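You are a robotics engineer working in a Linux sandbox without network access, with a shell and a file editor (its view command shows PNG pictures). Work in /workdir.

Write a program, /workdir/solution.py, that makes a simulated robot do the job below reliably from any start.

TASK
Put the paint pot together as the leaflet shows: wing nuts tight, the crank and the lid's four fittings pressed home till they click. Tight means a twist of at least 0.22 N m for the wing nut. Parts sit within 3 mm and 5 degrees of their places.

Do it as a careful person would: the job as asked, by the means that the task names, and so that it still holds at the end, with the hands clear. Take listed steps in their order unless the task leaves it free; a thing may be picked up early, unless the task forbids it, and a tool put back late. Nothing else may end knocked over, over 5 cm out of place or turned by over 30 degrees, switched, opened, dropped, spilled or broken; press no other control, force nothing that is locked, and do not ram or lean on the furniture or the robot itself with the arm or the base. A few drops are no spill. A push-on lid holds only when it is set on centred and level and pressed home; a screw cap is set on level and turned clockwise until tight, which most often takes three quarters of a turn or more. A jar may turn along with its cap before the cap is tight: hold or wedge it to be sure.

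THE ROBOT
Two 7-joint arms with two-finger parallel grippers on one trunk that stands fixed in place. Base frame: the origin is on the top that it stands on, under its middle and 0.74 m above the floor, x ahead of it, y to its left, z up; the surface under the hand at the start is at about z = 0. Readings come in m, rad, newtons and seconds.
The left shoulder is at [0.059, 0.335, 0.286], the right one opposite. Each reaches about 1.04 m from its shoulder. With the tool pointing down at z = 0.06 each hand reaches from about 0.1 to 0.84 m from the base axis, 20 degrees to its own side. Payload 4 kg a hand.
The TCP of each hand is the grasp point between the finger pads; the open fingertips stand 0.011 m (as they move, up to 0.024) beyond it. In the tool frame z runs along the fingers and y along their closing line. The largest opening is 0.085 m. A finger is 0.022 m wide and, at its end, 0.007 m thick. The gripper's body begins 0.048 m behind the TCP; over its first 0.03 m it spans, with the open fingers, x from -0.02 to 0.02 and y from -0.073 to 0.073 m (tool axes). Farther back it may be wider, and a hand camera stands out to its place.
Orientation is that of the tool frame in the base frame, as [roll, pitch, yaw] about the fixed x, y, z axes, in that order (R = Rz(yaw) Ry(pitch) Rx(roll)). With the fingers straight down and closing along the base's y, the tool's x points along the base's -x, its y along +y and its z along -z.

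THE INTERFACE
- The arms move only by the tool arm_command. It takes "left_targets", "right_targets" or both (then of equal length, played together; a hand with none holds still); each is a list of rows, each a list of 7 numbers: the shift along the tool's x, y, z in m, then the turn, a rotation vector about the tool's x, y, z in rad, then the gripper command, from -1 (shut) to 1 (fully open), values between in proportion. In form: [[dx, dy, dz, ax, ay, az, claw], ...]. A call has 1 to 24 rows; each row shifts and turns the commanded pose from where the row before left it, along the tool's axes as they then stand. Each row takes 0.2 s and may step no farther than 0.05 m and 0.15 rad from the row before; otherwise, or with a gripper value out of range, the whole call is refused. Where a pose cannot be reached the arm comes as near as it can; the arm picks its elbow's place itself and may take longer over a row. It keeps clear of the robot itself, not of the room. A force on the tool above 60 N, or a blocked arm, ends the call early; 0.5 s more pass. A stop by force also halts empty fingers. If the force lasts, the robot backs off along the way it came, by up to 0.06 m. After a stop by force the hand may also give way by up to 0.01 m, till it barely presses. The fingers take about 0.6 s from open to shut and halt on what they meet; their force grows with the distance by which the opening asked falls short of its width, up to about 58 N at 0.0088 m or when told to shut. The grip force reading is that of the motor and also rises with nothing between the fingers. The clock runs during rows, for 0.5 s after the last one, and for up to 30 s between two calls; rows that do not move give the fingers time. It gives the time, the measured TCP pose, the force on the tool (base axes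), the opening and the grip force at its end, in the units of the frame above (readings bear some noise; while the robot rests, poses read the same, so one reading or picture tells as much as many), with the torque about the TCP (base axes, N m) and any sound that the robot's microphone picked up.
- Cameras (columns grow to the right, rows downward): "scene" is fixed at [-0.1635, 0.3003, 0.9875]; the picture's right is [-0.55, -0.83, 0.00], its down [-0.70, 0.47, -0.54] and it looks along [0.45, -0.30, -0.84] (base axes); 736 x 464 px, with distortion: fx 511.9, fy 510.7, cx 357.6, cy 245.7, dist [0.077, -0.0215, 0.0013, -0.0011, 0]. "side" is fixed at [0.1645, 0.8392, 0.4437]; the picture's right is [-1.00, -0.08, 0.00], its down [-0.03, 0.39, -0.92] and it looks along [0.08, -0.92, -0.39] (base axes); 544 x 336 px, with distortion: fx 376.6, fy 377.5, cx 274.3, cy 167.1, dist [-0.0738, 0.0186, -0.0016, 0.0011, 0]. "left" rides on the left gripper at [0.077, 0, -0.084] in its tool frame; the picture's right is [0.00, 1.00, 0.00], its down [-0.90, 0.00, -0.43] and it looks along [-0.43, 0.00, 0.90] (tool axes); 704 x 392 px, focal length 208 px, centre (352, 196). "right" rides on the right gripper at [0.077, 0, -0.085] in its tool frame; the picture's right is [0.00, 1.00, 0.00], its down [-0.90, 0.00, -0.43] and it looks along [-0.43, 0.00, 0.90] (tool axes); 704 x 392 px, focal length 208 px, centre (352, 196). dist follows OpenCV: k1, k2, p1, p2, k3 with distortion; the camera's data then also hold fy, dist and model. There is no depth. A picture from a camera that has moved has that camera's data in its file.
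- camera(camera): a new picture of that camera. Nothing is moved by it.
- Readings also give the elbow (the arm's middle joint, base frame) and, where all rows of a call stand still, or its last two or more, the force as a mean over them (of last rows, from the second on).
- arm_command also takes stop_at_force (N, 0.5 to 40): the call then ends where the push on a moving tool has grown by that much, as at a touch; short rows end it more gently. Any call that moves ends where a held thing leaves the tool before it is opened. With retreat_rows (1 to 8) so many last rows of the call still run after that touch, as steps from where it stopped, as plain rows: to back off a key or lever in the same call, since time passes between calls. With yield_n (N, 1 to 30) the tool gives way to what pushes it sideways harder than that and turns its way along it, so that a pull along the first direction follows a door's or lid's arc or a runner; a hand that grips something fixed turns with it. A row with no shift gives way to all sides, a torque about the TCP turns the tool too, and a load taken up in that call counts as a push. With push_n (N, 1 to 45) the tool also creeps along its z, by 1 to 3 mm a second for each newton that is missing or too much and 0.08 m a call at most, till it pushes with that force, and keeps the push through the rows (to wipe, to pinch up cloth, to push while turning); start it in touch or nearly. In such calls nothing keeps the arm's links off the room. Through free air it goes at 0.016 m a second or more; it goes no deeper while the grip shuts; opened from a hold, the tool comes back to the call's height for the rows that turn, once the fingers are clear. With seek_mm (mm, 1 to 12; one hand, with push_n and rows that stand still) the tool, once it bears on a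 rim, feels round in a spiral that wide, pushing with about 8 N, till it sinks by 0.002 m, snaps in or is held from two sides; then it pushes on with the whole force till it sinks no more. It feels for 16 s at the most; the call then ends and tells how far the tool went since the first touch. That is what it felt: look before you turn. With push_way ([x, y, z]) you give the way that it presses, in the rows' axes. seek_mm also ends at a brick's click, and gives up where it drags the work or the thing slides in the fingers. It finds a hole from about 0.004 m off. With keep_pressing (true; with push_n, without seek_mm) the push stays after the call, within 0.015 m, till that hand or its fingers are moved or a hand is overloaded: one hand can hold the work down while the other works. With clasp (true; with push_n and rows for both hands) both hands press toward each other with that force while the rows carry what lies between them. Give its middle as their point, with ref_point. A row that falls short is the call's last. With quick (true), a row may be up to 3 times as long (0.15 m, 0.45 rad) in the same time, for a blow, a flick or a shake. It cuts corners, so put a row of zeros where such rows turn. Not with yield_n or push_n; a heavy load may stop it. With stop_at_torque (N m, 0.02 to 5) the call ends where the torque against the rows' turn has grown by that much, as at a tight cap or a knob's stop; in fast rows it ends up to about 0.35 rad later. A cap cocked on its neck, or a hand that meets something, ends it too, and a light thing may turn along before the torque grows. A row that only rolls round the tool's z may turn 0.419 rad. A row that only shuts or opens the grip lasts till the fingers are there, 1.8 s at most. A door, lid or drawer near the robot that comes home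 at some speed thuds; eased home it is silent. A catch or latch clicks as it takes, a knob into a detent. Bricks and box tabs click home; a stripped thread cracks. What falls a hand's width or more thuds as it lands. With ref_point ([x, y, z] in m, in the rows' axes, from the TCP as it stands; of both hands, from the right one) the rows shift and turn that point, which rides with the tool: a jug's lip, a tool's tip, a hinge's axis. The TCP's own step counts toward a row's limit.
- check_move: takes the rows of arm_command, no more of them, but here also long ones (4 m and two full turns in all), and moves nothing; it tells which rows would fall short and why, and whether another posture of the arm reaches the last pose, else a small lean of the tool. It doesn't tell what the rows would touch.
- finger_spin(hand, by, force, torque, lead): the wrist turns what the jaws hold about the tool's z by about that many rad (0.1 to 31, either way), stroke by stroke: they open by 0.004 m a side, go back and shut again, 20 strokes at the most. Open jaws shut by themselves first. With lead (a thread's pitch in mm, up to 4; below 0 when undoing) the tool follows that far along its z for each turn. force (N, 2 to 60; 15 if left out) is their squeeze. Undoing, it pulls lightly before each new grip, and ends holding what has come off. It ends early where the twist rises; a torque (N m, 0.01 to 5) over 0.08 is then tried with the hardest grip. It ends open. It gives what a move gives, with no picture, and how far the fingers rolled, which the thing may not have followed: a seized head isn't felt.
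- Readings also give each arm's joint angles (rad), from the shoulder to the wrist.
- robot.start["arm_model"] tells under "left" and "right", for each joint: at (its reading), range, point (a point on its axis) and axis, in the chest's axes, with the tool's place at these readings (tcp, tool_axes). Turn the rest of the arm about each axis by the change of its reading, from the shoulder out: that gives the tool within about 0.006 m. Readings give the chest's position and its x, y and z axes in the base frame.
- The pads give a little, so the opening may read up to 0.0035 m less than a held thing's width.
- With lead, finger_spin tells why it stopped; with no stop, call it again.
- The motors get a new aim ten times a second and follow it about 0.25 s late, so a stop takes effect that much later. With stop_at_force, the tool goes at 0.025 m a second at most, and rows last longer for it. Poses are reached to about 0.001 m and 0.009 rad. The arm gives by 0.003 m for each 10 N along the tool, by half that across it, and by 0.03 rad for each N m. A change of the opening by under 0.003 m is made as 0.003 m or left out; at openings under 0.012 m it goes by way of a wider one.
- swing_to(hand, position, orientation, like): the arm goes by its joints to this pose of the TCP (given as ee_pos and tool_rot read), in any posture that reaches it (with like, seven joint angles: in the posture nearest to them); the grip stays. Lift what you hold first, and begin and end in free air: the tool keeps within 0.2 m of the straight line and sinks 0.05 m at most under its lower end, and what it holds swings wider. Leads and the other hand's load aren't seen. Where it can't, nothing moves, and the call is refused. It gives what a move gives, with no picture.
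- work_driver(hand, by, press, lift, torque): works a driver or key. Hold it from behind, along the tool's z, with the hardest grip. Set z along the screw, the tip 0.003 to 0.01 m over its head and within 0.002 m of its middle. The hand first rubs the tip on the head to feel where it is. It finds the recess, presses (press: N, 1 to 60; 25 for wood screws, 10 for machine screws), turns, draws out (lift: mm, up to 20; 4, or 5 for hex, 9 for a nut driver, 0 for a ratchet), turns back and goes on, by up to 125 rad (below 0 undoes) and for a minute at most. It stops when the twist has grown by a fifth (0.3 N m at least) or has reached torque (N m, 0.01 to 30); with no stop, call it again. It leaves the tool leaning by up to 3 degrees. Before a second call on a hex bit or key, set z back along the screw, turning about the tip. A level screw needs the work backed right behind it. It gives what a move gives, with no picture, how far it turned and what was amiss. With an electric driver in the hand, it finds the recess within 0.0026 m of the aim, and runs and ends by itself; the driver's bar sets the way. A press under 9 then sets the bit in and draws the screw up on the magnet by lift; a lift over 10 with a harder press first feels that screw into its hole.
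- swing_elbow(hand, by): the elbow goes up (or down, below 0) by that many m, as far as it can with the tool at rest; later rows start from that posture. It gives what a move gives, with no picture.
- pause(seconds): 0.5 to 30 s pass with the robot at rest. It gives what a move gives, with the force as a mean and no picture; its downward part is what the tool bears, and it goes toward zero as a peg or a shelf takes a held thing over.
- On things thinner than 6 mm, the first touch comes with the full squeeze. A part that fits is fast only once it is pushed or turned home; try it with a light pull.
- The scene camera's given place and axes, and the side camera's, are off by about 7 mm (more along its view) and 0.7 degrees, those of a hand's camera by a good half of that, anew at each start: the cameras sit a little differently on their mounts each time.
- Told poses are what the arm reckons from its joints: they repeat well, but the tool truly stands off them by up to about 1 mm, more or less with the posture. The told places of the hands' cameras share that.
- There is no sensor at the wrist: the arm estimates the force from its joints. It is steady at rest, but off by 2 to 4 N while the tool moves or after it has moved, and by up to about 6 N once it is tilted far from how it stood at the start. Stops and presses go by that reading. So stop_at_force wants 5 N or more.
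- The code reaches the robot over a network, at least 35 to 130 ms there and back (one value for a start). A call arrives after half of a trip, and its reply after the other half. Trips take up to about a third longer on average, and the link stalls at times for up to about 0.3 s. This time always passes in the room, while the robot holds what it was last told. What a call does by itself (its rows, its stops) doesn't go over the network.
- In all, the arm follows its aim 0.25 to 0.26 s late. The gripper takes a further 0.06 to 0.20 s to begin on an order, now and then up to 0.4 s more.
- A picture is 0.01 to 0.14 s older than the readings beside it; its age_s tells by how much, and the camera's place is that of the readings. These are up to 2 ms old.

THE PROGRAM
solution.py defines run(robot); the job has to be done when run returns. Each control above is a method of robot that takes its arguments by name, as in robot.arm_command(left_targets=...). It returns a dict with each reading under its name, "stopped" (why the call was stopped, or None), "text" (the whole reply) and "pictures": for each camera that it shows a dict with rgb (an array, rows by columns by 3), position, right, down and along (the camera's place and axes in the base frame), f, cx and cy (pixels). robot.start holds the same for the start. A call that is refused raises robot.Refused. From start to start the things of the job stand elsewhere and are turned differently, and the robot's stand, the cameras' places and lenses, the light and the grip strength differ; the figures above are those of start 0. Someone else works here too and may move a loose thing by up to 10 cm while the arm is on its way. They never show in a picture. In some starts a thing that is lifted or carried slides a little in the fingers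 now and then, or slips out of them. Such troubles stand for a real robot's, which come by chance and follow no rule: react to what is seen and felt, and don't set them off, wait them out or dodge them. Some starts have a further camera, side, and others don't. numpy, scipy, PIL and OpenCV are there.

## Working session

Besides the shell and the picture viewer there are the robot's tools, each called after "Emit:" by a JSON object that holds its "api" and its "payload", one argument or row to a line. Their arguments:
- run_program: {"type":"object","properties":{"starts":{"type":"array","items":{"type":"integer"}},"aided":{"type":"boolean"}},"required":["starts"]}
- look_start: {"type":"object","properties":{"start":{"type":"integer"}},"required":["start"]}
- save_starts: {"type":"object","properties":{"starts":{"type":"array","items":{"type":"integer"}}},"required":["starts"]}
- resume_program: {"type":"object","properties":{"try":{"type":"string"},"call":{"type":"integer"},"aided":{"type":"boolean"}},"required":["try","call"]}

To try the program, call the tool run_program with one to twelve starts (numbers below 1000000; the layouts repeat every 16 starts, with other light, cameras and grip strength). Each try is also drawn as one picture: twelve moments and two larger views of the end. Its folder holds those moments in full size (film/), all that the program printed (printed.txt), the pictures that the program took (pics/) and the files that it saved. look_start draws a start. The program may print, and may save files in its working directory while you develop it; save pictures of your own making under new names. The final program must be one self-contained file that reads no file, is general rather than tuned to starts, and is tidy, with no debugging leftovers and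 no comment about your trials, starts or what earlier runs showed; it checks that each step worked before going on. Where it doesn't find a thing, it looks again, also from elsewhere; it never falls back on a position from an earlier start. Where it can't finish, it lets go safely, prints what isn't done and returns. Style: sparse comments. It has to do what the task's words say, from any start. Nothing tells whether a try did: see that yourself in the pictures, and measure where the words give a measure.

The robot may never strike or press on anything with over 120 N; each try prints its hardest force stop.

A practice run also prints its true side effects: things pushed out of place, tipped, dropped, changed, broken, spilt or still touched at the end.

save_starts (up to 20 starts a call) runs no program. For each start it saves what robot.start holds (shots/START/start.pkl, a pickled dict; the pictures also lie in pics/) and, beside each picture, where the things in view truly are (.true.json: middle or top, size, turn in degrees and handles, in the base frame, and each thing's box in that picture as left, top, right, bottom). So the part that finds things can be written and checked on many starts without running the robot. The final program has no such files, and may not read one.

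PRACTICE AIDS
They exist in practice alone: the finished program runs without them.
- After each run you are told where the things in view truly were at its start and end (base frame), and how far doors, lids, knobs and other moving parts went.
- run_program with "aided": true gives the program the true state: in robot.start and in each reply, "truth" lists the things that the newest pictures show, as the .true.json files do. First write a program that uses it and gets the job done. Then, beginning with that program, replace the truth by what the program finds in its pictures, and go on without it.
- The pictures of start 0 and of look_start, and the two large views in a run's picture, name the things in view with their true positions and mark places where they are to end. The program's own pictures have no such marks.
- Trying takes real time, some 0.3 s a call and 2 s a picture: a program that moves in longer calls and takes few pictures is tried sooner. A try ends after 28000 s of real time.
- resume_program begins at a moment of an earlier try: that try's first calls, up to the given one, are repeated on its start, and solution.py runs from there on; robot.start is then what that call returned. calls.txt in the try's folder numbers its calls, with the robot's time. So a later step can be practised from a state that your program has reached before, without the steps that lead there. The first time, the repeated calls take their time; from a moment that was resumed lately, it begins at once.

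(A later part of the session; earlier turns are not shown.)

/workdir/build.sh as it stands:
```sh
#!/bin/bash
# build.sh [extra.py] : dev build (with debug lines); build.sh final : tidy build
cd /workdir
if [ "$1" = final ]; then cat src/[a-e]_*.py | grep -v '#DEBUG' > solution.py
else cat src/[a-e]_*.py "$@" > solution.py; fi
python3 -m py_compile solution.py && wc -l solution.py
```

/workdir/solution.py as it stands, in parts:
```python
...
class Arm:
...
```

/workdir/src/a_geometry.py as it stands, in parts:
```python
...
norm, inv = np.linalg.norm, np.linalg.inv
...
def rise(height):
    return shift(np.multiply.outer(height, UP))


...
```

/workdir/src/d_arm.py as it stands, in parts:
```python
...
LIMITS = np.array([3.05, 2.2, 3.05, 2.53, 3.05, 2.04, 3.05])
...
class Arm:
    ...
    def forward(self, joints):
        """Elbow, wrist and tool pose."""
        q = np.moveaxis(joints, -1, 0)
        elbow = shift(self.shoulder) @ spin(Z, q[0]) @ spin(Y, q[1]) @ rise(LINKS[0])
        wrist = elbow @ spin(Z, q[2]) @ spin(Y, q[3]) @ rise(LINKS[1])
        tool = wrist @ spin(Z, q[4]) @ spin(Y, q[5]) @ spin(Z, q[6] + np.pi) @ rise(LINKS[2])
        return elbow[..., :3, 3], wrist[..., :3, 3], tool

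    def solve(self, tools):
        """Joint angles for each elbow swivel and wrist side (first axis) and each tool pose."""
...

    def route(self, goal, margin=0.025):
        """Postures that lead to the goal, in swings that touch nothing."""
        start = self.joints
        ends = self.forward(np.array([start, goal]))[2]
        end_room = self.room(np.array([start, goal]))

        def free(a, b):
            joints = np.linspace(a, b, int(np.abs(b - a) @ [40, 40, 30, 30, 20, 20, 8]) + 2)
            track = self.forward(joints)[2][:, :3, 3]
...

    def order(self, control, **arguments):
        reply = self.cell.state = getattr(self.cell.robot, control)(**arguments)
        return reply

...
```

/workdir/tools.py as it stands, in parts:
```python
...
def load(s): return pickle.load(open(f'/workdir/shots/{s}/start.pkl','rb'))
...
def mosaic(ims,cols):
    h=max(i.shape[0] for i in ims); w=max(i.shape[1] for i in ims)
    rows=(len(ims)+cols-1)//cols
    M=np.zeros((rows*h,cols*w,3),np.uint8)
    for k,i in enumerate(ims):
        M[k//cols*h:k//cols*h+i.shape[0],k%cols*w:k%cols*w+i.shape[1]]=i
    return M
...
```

```bash
cd /workdir; python3 - <<'EOF'
s=open('src/d_arm.py').read()
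a=s.index('    def route(self'); b=s.index('    def order(self')
s=s[:a]+'''    def route(self, goal):
        """Postures that lead to the goal, in swings that touch nothing."""
        start = self.joints
        ends = self.forward(np.array([start, goal]))[2]
        end_room = self.room(np.array([start, goal]))

        @lru_cache(maxsize=None)
        def toll(a, b):
            span = np.abs(np.subtract(b, a))
            joints = np.linspace(a, b, int(span @ [40, 40, 30, 30, 20, 20, 8]) + 2)
            track = self.forward(joints)[2][:, :3, 3]
            if (norm(track - np.linspace(track[0], track[-1], len(track)), axis=1).max() > 0.17
                    or track[:, 2].min() < min(track[0, 2], track[-1, 2]) - 0.04):
                return np.inf
            near_ends = end_room - 0.002 + 0.1 * norm(track[:, None] - ends[:, :3, 3], axis=2)
            room = self.room(joints)
            spare = room[room < near_ends.min(1)].min(initial=0.03)
            return 300 * (0.03 - spare) if spare > 0.01 else np.inf

        def length(via):
            return np.abs(np.diff([start, *via, goal], axis=0)).max(1).sum() + 0.3 * len(via)

        if end_room[1] < 0.003:
            return None
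        lifted = []
        for joints, tool in zip((start, goal), ends):
            options = self.solve(rise([0.04, 0.1, 0.18, 0.26]) @ tool)
            nearest = np.abs(options - joints).sum(2).argmin(0)
            lifted.append([q for q in options[nearest, range(4)] if (np.abs(q) < LIMITS - 0.05).all()])
        vias = [[]] + [[q] for q in lifted[0] + lifted[1]] + [list(pair) for pair in product(*lifted)]
        for _ in range(2):
            best, least = None, np.inf
            for via in sorted(vias, key=length):
                cost, stops = length(via), [tuple(q) for q in (start, *via, goal)]
                for leg in zip(stops, stops[1:]):
                    cost += toll(*leg) if cost < least else 0
                if cost < least:
                    best, least = via + [goal], cost
            if best:
                return best
            middles = (start + goal) / 2 + self.cell.random.normal(size=(60, 7)) * 0.4
            middles = middles[(np.abs(middles) < LIMITS - 0.1).all(1) & (middles[:, 3] > 0.3)]
            vias = [via for middle in middles[self.room(middles) > 0.045]
                    for via in ([middle], lifted[0][1:2] + [middle] + lifted[1][1:2])]
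        return None

'''+s[b:]
open('src/d_arm.py','w').write(s)
EOF
./build.sh tmp/exp_base.py tmp/e1.py; time python3 tmp/dry.py runs/018_start0/shots.pkl 2>&1 | cut -c1-230 | grep "plan\|cpu\|FAIL\|LIMIT" | tail -70
```

```text
709 solution.py
  go left [ 0.09  0.03 -0.    1.75  0.    1.36  1.67] got [ 0.09  0.03 -0.    1.75  0.    1.36  1.67] t 385.4 cpu 0.1
  plan ('right', 'cost 1.16', 'tilt', array([0., 0.]), 'open', 0.034, array([-0.37,  0.37,  0.  ,  1.73, -0.  ,  1.04, -1.94]), array([ 0.64,  0.22,  0.  ,  1.73, -0.  ,  1.19, -1.98]))
  cpu 0.1
  go right [-0.09  0.03  0.    1.75 -0.    1.36 -1.67] got [-0.09  0.03  0.    1.75 -0.    1.36 -1.67] t 417.3 cpu 0.0
  plan ('left', 'cost 4.29', 'tilt', array([45., 45.]), 'open', 0.026000000000000002, array([-0.59,  0.93,  0.67,  1.63, -0.1 ,  1.41, -2.47]), array([-1.44,  0.59, -0.  ,  1.76,  1.13,  0.81,  1.13]))
  cpu 1.2
  go left [ 0.09  0.03 -0.    1.75  0.    1.36  1.67] got [ 0.09  0.03 -0.    1.75  0.    1.36  1.67] t 464.8 cpu 0.2
  plan ('left', 'cost 2.86', 'tilt', array([45., 45.]), 'open', 0.033, array([-0.56,  0.66,  0.  ,  1.99,  0.13,  1.27,  0.09]), array([-0.61,  0.82, -0.  ,  1.26, -0.7 ,  1.49,  2.22]))
  cpu 0.9
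  go left [ 0.09  0.03 -0.    1.75  0.    1.36  1.67] got [ 0.09  0.03 -0.    1.75  0.    1.36  1.67] t 496.8 cpu 0.0
  plan ('left', 'cost 2.47', 'tilt', array([30., 30.]), 'open', 0.056, array([-0.4 ,  0.63, -0.95,  2.17,  0.49,  1.21,  2.74]), array([-0.67,  0.9 ,  0.  ,  0.93, -0.48,  1.53,  2.02]))
  cpu 0.3
  go left [ 0.09  0.03 -0.    1.75  0.    1.36  1.67] got [ 0.09  0.03 -0.    1.75  0.    1.36  1.67] t 524.1 cpu 0.0
  plan ('left', 'cost 3.37', 'tilt', array([30., 60.]), 'open', np.float64(0.032), array([ 0.1 ,  0.86,  0.  ,  1.27, -0.13,  1.52, -0.21]), array([-0.5 ,  0.51, -0.  ,  1.99, -1.61,  0.87,  2.37]))
  cpu 0.2
real	0m7.497s
user	0m7.042s
sys	0m0.513s
```

Emit:
{"api": "resume_program", "payload": {
  "try": "018_start0",
  "call": 230,
  "aided": true
}}

```text
start 0: the program ran to its end; ended at 579 s after 159 calls; force stops 0; side effects: none; picture: runs/021_start0/film.png
truly, at the start (base frame, m): pot liner middle [0.455, -0.345, 0.061], turned -90.0 degrees; paint stirrer middle [0.161, -0.068, 0.077], turned -130.0 degrees; lid gasket middle [0.3, -0.475, 0.025], turned -90.0 degrees; pot lid middle [0.43, 0.085, 0.04], turned -90.0 degrees; nylon washer middle [0.245, 0.005, 0.023], turned -90.0 degrees; nylon washer middle [0.245, 0.06, 0.023], turned -90.0 degrees; nylon washer middle [0.245, 0.115, 0.023], turned -90.0 degrees; wing nut middle [0.292, -0.316, 0.02], turned -177.0 degrees; wing nut middle [0.161, -0.249, 0.008], turned -161.0 degrees; wing nut middle [0.168, 0.13, 0.008], turned -146.0 degrees; pressure gauge middle [0.183, 0.186, 0.02], turned -109.0 degrees; relief valve middle [0.227, 0.278, 0.02], turned 128.0 degrees; air coupler middle [0.365, 0.355, 0.009], turned 57.0 degrees; pickup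 tube middle [0.455, -0.485, 0.072], turned -90.0 degrees; stirrer crank middle [0.485, 0.308, 0.021], turned 110.0 degrees; paint pot middle [0.37, -0.145, 0.078], turned -90.0 degrees
truly, at the end (base frame, m): paint stirrer middle [0.371, -0.146, 0.101], turned -133.0 degrees; pot lid middle [0.371, -0.145, 0.136], turned -90.0 degrees; nylon washer middle [0.294, -0.146, 0.126], turned -79.0 degrees; nylon washer middle [0.413, -0.083, 0.126], turned -88.0 degrees; nylon washer middle [0.414, -0.208, 0.126], turned -88.0 degrees; wing nut middle [0.29, -0.316, 0.02], turned -177.0 degrees; wing nut middle [0.294, -0.146, 0.139], turned 69.0 degrees; wing nut middle [0.168, 0.13, 0.008], turned -146.0 degrees; pressure gauge middle [0.417, -0.145, 0.142], turned -4.0 degrees; relief valve middle [0.341, -0.105, 0.136], turned -32.0 degrees; air coupler middle [0.348, -0.185, 0.143], turned 44.0 degrees; pickup tube middle [0.504, -0.364, 0.02], turned -33.0 degrees; stirrer crank middle [0.388, -0.147, 0.188], turned -3.0 degrees; paint pot middle [0.37, -0.146, 0.078], turned -90.0 degrees; pot board middle [0.48, -0.145, 0.036], turned -90.0 degrees; leaflet middle [0.652, -0.145, 0.145], turned -90.0 degrees
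aw': -90.0, 'tilt': 0, 'foot_top_z': [0.118, 0.154]}
   POT {'name': 'paint pot', 'centre': [0.37, -0.146, 0.078], 'size': [0.176, 0.176, 0.132], 'yaw': -90.0, 'tilt': 0, 'foot_top_z': [0.012, 0.144]}
  plan ('left', 'cost 3.37', 'tilt', array([30., 60.]), 'open', np.float64(0.032), array([ 0.1 ,  0.86,  0.  ,  1.27, -0.13,  1.52, -0.21]), array([-0.49,  0.51, -0.  ,  1.99, -1.61,  0.87,  2.37]))
  cpu 0.2
gripped t 554.4 [0.4974 0.3325 0.0403] F [0.6 3.3 0.7] T [-0.54  0.1  -0.03] gap 0.0159 q7 -0.17 []
   TRUE stirrer crank [0.388, -0.145, 0.209] -4.0 0 [0.187, 0.231]
in t 570.6 [ 0.4067 -0.1267  0.208 ] F [1.1 2.7 0.1] T [-0.46  0.01 -0.17] gap 0.0159 q7 2.52 ["stopped in row 8 (left hand): the force on the tool changed by as much as was asked; the commanded pose now lies on the row's line, as far along as the tool got"]
   above seat 0.00496831799077585
   TRUE stirrer crank [0.387, -0.146, 0.189] -4.0 0 [0.167, 0.21]
push 15 t 572.5 [ 0.4077 -0.1273  0.2056] F [ 1.7  4.9 15.5] T [-0.72  0.48 -0.04] gap 0.0159 q7 2.55 ['heard: snap']
   above seat 0.0025683179907758646
   TRUE stirrer crank [0.388, -0.147, 0.187] -4.0 1 [0.165, 0.209]
push 30 t 574.4 [ 0.4081 -0.1273  0.2052] F [ 1.6  7.8 29.8] T [-1.    0.73 -0.3 ] gap 0.0159 q7 2.58 []
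   above seat 0.002168317990775853
   TRUE stirrer crank [0.388, -0.147, 0.187] -4.0 1 [0.165, 0.209]
push 45 t 576.3 [ 0.4086 -0.1275  0.2045] F [ 0.5 11.3 45.4] T [-1.16  0.9  -0.27] gap 0.0159 q7 2.60 []
   above seat 0.001468317990775847
   TRUE stirrer crank [0.389, -0.147, 0.187] -4.0 2 [0.165, 0.209]
t: 576.3
left_ee_pos: [0.4086, -0.1275, 0.2045]
left_tool_rot: [-3.131, -1.091, -1.599]
left_force: [0.5, 11.3, 45.4]
left_mean force: [0.31, 10.93, 42.57]
left_torque: [-1.16, 0.9, -0.27]
left_finger_gap: 0.0159
left_grasp_force: 58.1
left_joint angles: [0.447, 0.637, -0.038, 2.016, -1.728, 0.916, 2.601]
left_elbow: [0.288, 0.2269, 0.6241]
right_ee_pos: [0.475, -0.4032, 0.2412]
right_tool_rot: [-3.142, -0.002, 1.777]
right_force: [2.0, -1.6, 0.3]
right_mean force: [1.93, -1.67, 0.3]
right_torque: [0.24, 0.3, 0.0]
right_finger_gap: 0.0
right_grasp_force: 40.4
right_joint angles: [-0.192, 0.332, -0.017, 1.677, 0.005, 1.133, 1.95]
right_elbow: [0.194, -0.361, 0.6841]
left joints allow a turn about the tool's z of: [0.349, -5.76]
chest position: [-0.0001, -0.0, 0.2859]
chest axes: [[1.0, 0.0, 0.0006], [0.0, 1.0, -0.0003], [-0.0006, 0.0003, 1.0]]
FAIL ('crank', None, 44, 0.045) Setback('the left hand fell short: None')
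```

```bash
cd /workdir; grep -v "^left\|^right\|^chest\|LID\|POT" runs/021_start0/printed.txt | cut -c1-260
```

```text
  go left [ 0.09  0.03 -0.    1.75  0.    1.36  1.67] got [ 0.01  0.03  0.09  1.75 -0.01  1.36  1.68] t 386.8 cpu 0.1
  plan ('right', 'cost 1.16', 'tilt', array([0., 0.]), 'open', 0.034, array([-0.37,  0.37,  0.  ,  1.73, -0.  ,  1.04, -1.94]), array([ 0.64,  0.22,  0.  ,  1.72, -0.  ,  1.19, -1.98]))
  cpu 0.1
gripped t 399.9 [ 0.4549 -0.4851  0.1247] F [0.6 0.2 0.5] T [ 0.11  0.04 -0.02] gap 0.018 q7 -1.93 []
FAIL ('tube', 'white', -74.5, 0.115) Setback('the right arm was stopped: stopped (right hand): the held thing left the tool; the commanded pose is now the measured one')
  plan ('left', 'cost 4.28', 'tilt', array([45., 45.]), 'open', 0.026000000000000002, array([-0.59,  0.93,  0.67,  1.63, -0.1 ,  1.41, -2.47]), array([-1.44,  0.59,  0.  ,  1.76,  1.13,  0.81,  1.13]))
  cpu 1.1
gripped t 426.1 [0.3736 0.3466 0.0295] F [-5.1  4.1 26.4] T [-0.2   0.74  0.02] gap 0.018 q7 -2.46 []
   TRUE air coupler [0.347, -0.186, 0.163] 45.0 2 [0.141, 0.184]
in t 449.5 [ 0.3279 -0.1801  0.1559] F [-0.2  2.6 -1.8] T [-0.17 -0.44 -0.15] gap 0.018 q7 1.04 ["stopped in row 6 (left hand): the force on the tool changed by as much as was asked; the commanded pose now lies on the row's line, as far along as the tool got"]
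   above seat 0.0016124652215430968
   TRUE air coupler [0.348, -0.186, 0.144] 45.0 2 [0.123, 0.166]
push 15 t 451.4 [ 0.328  -0.1803  0.1551] F [-3.   6.  14.3] T [-0.05 -0.62 -0.05] gap 0.018 q7 1.00 []
   above seat 0.0008124652215430739
   TRUE air coupler [0.348, -0.186, 0.144] 45.0 1 [0.123, 0.165]
push 30 t 453.3 [ 0.3283 -0.1804  0.1545] F [-5.6 11.4 29.8] T [-0.11 -0.85 -0.07] gap 0.0176 q7 0.96 []
   above seat 0.00021246522154308445
   TRUE air coupler [0.348, -0.186, 0.144] 45.0 1 [0.123, 0.165]
push 45 t 455.1 [ 0.3286 -0.1807  0.1492] F [-8.  15.6 45.6] T [ 0.06 -0.98  0.15] gap 0.0176 q7 0.93 ['heard: snap']
   above seat -0.005087534778456915
   TRUE air coupler [0.348, -0.186, 0.143] 44.0 0 [0.122, 0.164]
t: 455.1
heard: snap
FAIL ('coupler', 'blue', 3.5, 0.04) Setback('the left hand fell short: stopped in row 3 (left hand): the held thing left the tool; the commanded pose is now the measured one')
  go left [ 0.09  0.03 -0.    1.75  0.    1.36  1.67] got [-0.05  0.03  0.15  1.75 -0.    1.36  1.67] t 463.6 cpu 0.1
  plan ('left', 'cost 2.81', 'tilt', array([45., 45.]), 'open', 0.033, array([-0.56,  0.66,  0.  ,  1.99,  0.13,  1.27,  0.09]), array([-0.57,  0.7 ,  0.  ,  1.5 , -0.81,  1.27,  2.17]))
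  cpu 0.7
touch t 477.2 [0.2424 0.2616 0.0364] F [3.1 2.8 0.3] T [-0.28  0.64  0.6 ] gap 0.0332 q7 0.06 ["stopped in row 6 (left hand): the force on the tool changed by as much as was asked; the commanded pose now lies on the row's line, as far along as the tool got"]
   dz -0.0003404524317726504
gripped t 479.2 [0.2423 0.262  0.0375] F [ 3.6  3.5 -0.9] T [-0.33  0.69  0.54] gap 0.0168 q7 0.07 []
   TRUE relief valve [0.334, -0.123, 0.16] 56.0 10 [0.14, 0.181]
in t 495.2 [ 0.348  -0.1088  0.1753] F [1.  3.3 0.1] T [-0.37  0.24  0.05] gap 0.0168 q7 2.21 ["stopped in row 5 (left hand): the force on the tool changed by as much as was asked; the commanded pose now lies on the row's line, as far along as the tool got"]
   above seat 0.011906635423858225
   TRUE relief valve [0.334, -0.123, 0.152] 56.0 10 [0.132, 0.173]
push 15 t 497.1 [ 0.3483 -0.109   0.1751] F [ 0.4  6.6 15.4] T [-0.43  0.55 -0.04] gap 0.0168 q7 2.22 []
   above seat 0.01170663542385822
   TRUE relief valve [0.334, -0.123, 0.152] 56.0 11 [0.132, 0.173]
push 30 t 499.0 [ 0.3488 -0.1088  0.1748] F [ 0.  11.2 29.6] T [-0.52  0.75 -0.09] gap 0.0168 q7 2.23 []
   above seat 0.011406635423858225
   TRUE relief valve [0.334, -0.123, 0.152] 56.0 11 [0.132, 0.173]
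push 45 t 500.8 [ 0.3579 -0.0999  0.1522] F [ 8.4 23.8 25.1] T [-0.62  0.25 -0.28] gap 0.0168 q7 2.26 []
   above seat -0.011193364576141784
   TRUE relief valve [0.342, -0.115, 0.145] 59.0 54 [0.126, 0.164]
t: 500.8
FAIL ('valve', 'red', 3.5, 0.04) Setback('the left hand fell short: None')
  go left [ 0.09  0.03 -0.    1.75  0.    1.36  1.67] got [ 0.04  0.03  0.06  1.76 -0.    1.35  1.67] t 506.5 cpu 0.0
  plan ('left', 'cost 2.47', 'tilt', array([30., 30.]), 'open', 0.056, array([-0.4 ,  0.63, -0.95,  2.17,  0.49,  1.21,  2.74]), array([-0.67,  0.9 , -0.  ,  0.92, -0.48,  1.53,  2.02]))
  cpu 0.2
gripped t 518.4 [0.1844 0.1811 0.0415] F [-0.5  1.  -1.3] T [ 0.07 -0.07 -0.08] gap 0.0392 q7 2.58 []
   TRUE pressure gauge [0.416, -0.145, 0.161] -3.0 0 [0.141, 0.181]
in t 529.7 [ 0.4213 -0.1418  0.1646] F [0.9 2.9 0.3] T [-0.55  0.05  0.18] gap 0.0392 q7 2.06 ["stopped in row 6 (left hand): the force on the tool changed by as much as was asked; the commanded pose now lies on the row's line, as far along as the tool got"]
   above seat 0.001600000000000018
   TRUE pressure gauge [0.416, -0.145, 0.143] -4.0 0 [0.123, 0.163]
push 15 t 531.7 [ 0.4217 -0.1422  0.1643] F [-1.4  6.6 14.6] T [-0.42  0.24  0.13] gap 0.0392 q7 2.06 []
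   above seat 0.0013000000000000234
   TRUE pressure gauge [0.417, -0.145, 0.143] -4.0 0 [0.123, 0.163]
push 30 t 533.5 [ 0.4217 -0.142   0.1632] F [-3.7 10.1 30. ] T [-0.07  0.26  0.11] gap 0.0392 q7 2.06 ['heard: snap']
   above seat 0.00020000000000003348
   TRUE pressure gauge [0.417, -0.145, 0.142] -4.0 0 [0.122, 0.162]
push 45 t 535.4 [ 0.422  -0.1423  0.1629] F [-7.3 15.2 44.5] T [-0.17  0.34  0.09] gap 0.0392 q7 2.07 []
   above seat -9.999999999998899e-05
   TRUE pressure gauge [0.417, -0.145, 0.142] -4.0 0 [0.122, 0.162]
t: 535.4
FAIL ('gauge', 'black', 3.5, 0.04) Setback('the left hand fell short: None')
  go left [ 0.09  0.03 -0.    1.75  0.    1.36  1.67] got [ 0.08  0.03  0.03  1.75 -0.    1.35  1.68] t 541.6 cpu 0.0
  plan ('left', 'cost 3.37', 'tilt', array([30., 60.]), 'open', np.float64(0.032), array([ 0.1 ,  0.86,  0.  ,  1.27, -0.13,  1.52, -0.21]), array([-0.49,  0.51, -0.  ,  1.99, -1.61,  0.87,  2.37]))
  cpu 0.2
gripped t 554.4 [0.4974 0.3325 0.0403] F [0.6 3.3 0.7] T [-0.54  0.1  -0.03] gap 0.0159 q7 -0.17 []
   TRUE stirrer crank [0.388, -0.145, 0.209] -4.0 0 [0.187, 0.231]
in t 570.6 [ 0.4067 -0.1267  0.208 ] F [1.1 2.7 0.1] T [-0.46  0.01 -0.17] gap 0.0159 q7 2.52 ["stopped in row 8 (left hand): the force on the tool changed by as much as was asked; the commanded pose now lies on the row's line, as far along as the tool got"]
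   above seat 0.00496831799077585
   TRUE stirrer crank [0.387, -0.146, 0.189] -4.0 0 [0.167, 0.21]
push 15 t 572.5 [ 0.4077 -0.1273  0.2056] F [ 1.7  4.9 15.5] T [-0.72  0.48 -0.04] gap 0.0159 q7 2.55 ['heard: snap']
   above seat 0.0025683179907758646
   TRUE stirrer crank [0.388, -0.147, 0.187] -4.0 1 [0.165, 0.209]
push 30 t 574.4 [ 0.4081 -0.1273  0.2052] F [ 1.6  7.8 29.8] T [-1.    0.73 -0.3 ] gap 0.0159 q7 2.58 []
   above seat 0.002168317990775853
   TRUE stirrer crank [0.388, -0.147, 0.187] -4.0 1 [0.165, 0.209]
push 45 t 576.3 [ 0.4086 -0.1275  0.2045] F [ 0.5 11.3 45.4] T [-1.16  0.9  -0.27] gap 0.0159 q7 2.60 []
   above seat 0.001468317990775847
   TRUE stirrer crank [0.389, -0.147, 0.187] -4.0 2 [0.165, 0.209]
t: 576.3
FAIL ('crank', None, 44, 0.045) Setback('the left hand fell short: None')
```

View /workdir/runs/021_start0/film.png

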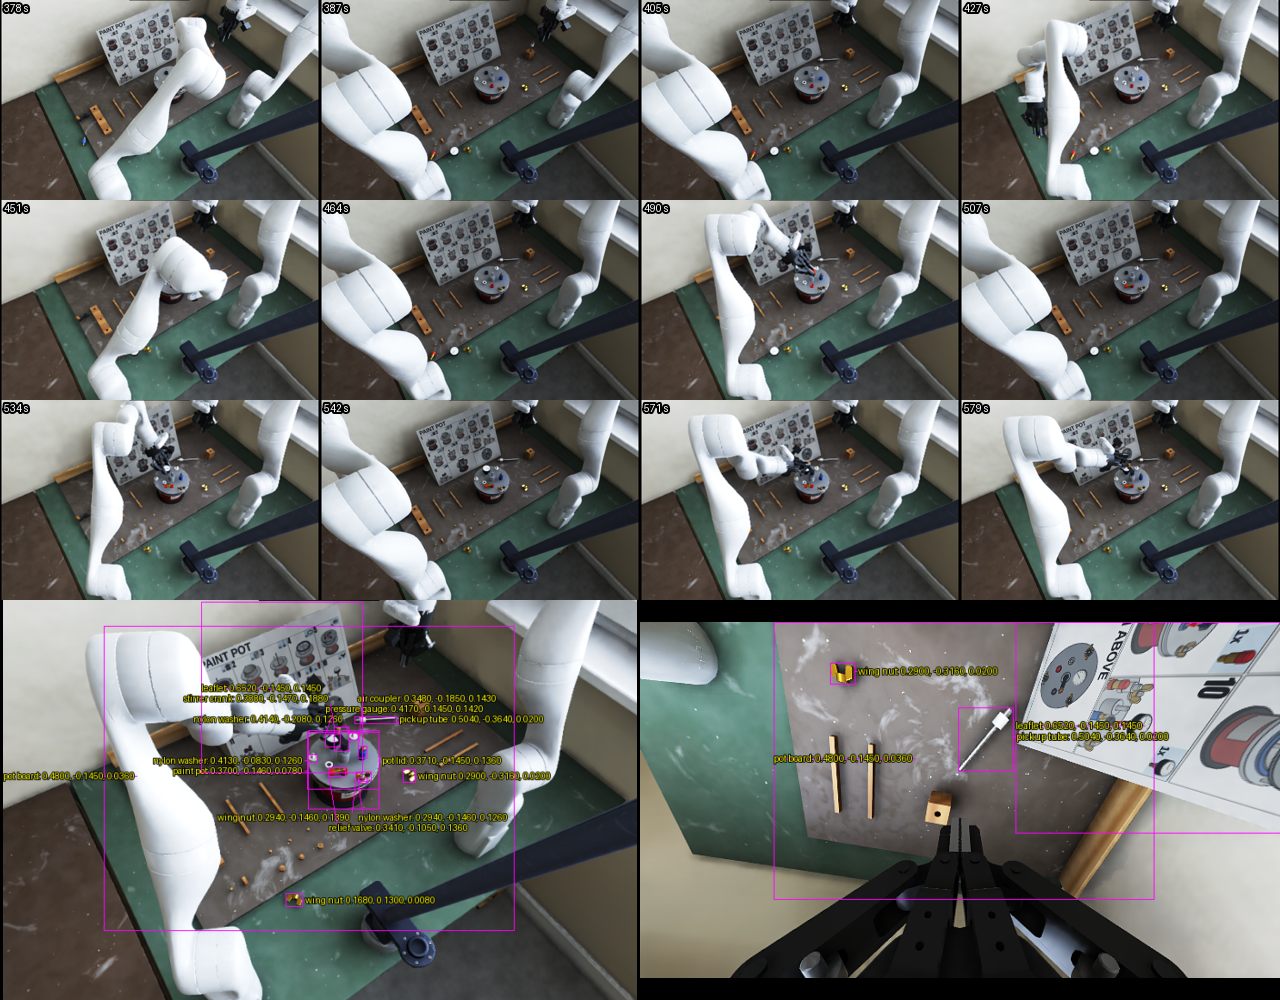

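```bash
cd /workdir
python3 - <<'EOF'
import sys; sys.path.insert(0,'/workdir')
from tools import *
import solution as S
from types import SimpleNamespace
for s in range(16):
    st=load(s); c=SimpleNamespace(state=st); e=[]
    for n in('left','right'):
        a=S.Arm(c,n); T=a.forward(a.joints)[2]; e+=[round(np.linalg.norm(T[:3,3]-a.tool[:3,3])*1000,1), a.tool[:3,3].round(2).tolist(), round(st['pictures'][n]['f'])]
    print(s,e)
print(st['pictures']['left'].keys())
cv2.imwrite('tmp/a.png',mosaic([cv2.resize(load(s)['pictures']['right']['rgb'][:,:,::-1],None,fx=0.55,fy=0.55,interpolation=cv2.INTER_AREA) for s in range(16)],4))
EOF
```

```text
0 [np.float64(6.1), [0.39, 0.25, 0.34], 208, np.float64(4.3), [0.36, -0.11, 0.39], 208]
1 [np.float64(7.1), [0.41, 0.2, 0.36], 208, np.float64(5.1), [0.35, -0.14, 0.38], 208]
2 [np.float64(16.2), [0.43, 0.33, 0.4], 208, np.float64(1.4), [0.37, -0.08, 0.38], 208]
3 [np.float64(6.4), [0.43, 0.17, 0.3], 208, np.float64(11.2), [0.42, -0.18, 0.34], 208]
4 [np.float64(4.7), [0.54, 0.08, 0.35], 208, np.float64(16.3), [0.46, -0.29, 0.34], 208]
5 [np.float64(4.8), [0.36, 0.11, 0.36], 208, np.float64(12.1), [0.5, -0.22, 0.31], 208]
6 [np.float64(13.8), [0.36, 0.29, 0.39], 208, np.float64(2.6), [0.37, -0.04, 0.34], 208]
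7 [np.float64(15.2), [0.45, 0.31, 0.36], 208, np.float64(2.2), [0.37, -0.04, 0.3], 208]
8 [np.float64(16.9), [0.4, 0.22, 0.32], 208, np.float64(4.9), [0.45, -0.08, 0.31], 208]
9 [np.float64(14.3), [0.36, 0.29, 0.35], 208, np.float64(1.5), [0.37, -0.07, 0.4], 208]
10 [np.float64(14.1), [0.46, 0.3, 0.33], 208, np.float64(4.4), [0.36, -0.1, 0.35], 208]
11 [np.float64(4.7), [0.41, 0.21, 0.35], 208, np.float64(9.1), [0.43, -0.15, 0.35], 208]
12 [np.float64(13.6), [0.36, 0.29, 0.37], 208, np.float64(1.8), [0.38, -0.03, 0.35], 208]
13 [np.float64(17.7), [0.44, 0.32, 0.35], 208, np.float64(0.7), [0.38, -0.01, 0.34], 208]
14 [np.float64(6.9), [0.43, 0.17, 0.35], 208, np.float64(6.0), [0.36, -0.12, 0.39], 208]
15 [np.float64(1.2), [0.32, 0.2, 0.39], 208, np.float64(6.6), [0.44, -0.14, 0.35], 208]
dict_keys(['position', 'right', 'down', 'along', 'f', 'cx', 'cy', 'age_s', 'rgb'])
```

```bash
cd /workdir; python3 - <<'EOF'
import sys; sys.path.insert(0,'/workdir')
from tools import *
import solution as S
from types import SimpleNamespace
np.set_printoptions(precision=4,suppress=True,linewidth=200)
for s in (0,2,13):
    st=load(s); c=SimpleNamespace(state=st)
    for n in('left','right'):
        a=S.Arm(c,n); e,w,T=a.forward(a.joints); print(s,n,a.joints,(T[:3,3]-a.tool[:3,3])*1000,(e-st[n+'_elbow'])*1000)
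print(st['arm_model']['left']); print(st['chest position'])
# errors on run states
S_=pickle.load(open('runs/021_start0/shots.pkl','rb'))
for x in S_[::5]:
    c=SimpleNamespace(state=x['state']); a=S.Arm(c,'left'); e,w,T=a.forward(a.joints); print(a.joints,(T[:3,3]-a.tool[:3,3])*1000)
EOF
```

```text
0 left [ 0.253  0.089 -0.538  1.674  0.047  1.391  2.85 ] [ 6.0628  0.6539 -0.4784] [ 3.9111 -5.738   0.2345]
0 right [ 0.358  0.155  0.332  1.419 -0.051  1.576 -2.454] [ 4.2454  0.3908 -0.2324] [-0.1556  5.5632 -0.4447]
2 left [-2.098 -0.571  1.391  1.456  0.574  1.763  2.524] [-2.8512 14.3877 -6.7868] [-6.3751  9.4501 -2.9553]
2 right [ 0.681  0.197 -0.     1.389 -0.     1.555 -2.461] [ 0.4986 -1.2805  0.1827] [-4.109   3.7529  0.661 ]
13 left [ 0.915  0.555 -1.553  1.515  0.557  1.607  2.529] [16.3742  1.9852 -6.3068] [12.1136 -3.259  -3.3619]
13 right [ 0.784  0.34   0.021  1.325 -0.007  1.477 -2.339] [ 0.4907 -0.4404  0.0692] [-3.4321  4.0904 -0.1888]
{'at': [-0.91473, 0.55571, -1.55317, 1.51495, 0.55641, 1.60832, 2.52916], 'range': [[-3.05433, 3.05433], [-2.19911, 2.19911], [-3.05433, 3.05433], [0.03491, 2.53073], [-3.05433, 3.05433], [-2.04204, 2.04204], [-3.05433, 3.05433]], 'point': [[0.06, 0.33, -0.1283], [0.0557, 0.3333, 0.0], [0.1184, 0.4251, 0.1788], [0.1829, 0.5087, 0.3609], [0.3502, 0.3847, 0.3722], [0.4367, 0.3238, 0.3762], [0.4368, 0.3236, 0.2087]], 'axis': [[0.0, 0.0, -1.0], [-0.7924, 0.61, 0.0], [0.3218, 0.418, 0.8496], [0.5042, 0.6839, -0.5274], [0.8181, -0.5738, 0.0381], [0.5742, 0.8187, 0.0003], [0.0007, -0.0001, -1.0]], 'slides': [False, False, False, False, False, False, False], 'tcp': [0.4369, 0.3236, 0.0667], 'tool_axes': [[-1.0, -0.0008, -0.0007], [-0.0008, 1.0, -0.0001], [0.0007, -0.0001, -1.0]]}
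[0.0, 0.0002, 0.2859]
[ 0.014  0.031  0.091  1.754 -0.007  1.358  1.677] [-1.6044  1.065   0.4297]
[ 0.014  0.033  0.089  1.754 -0.007  1.358  1.677] [-1.5546  0.6328 -0.0094]
[-1.471  0.627  0.038  1.773  1.136  0.775  1.103] [ 0.725  -0.4062  0.9254]
[-1.503  0.668  0.075  1.808  1.225  0.742  0.962] [1.3472 0.3356 1.444 ]
[-0.555  0.86   0.007  2.005  0.14   1.051  0.068] [0.6386 1.2557 0.3725]
[-0.534  0.747 -0.054  1.522 -0.796  1.21   2.208] [0.7753 0.8648 0.015 ]
[-0.417  0.654 -0.927  2.142  0.511  1.213  2.735] [ 6.2068 -6.798  -5.7418]
[-0.656  0.911 -0.031  0.963 -0.468  1.48   2.028] [ 0.8645  0.9008 -0.0536]
[-0.654  0.937 -0.023  0.979 -0.482  1.452  2.068] [1.6627 1.2484 0.0262]
[ 0.082  0.862  0.024  1.269 -0.138  1.525 -0.199] [-0.499   0.3795  0.0591]
[-0.463  0.614 -0.033  2.009 -1.7    0.883  2.55 ] [0.899  0.8427 0.6468]
```

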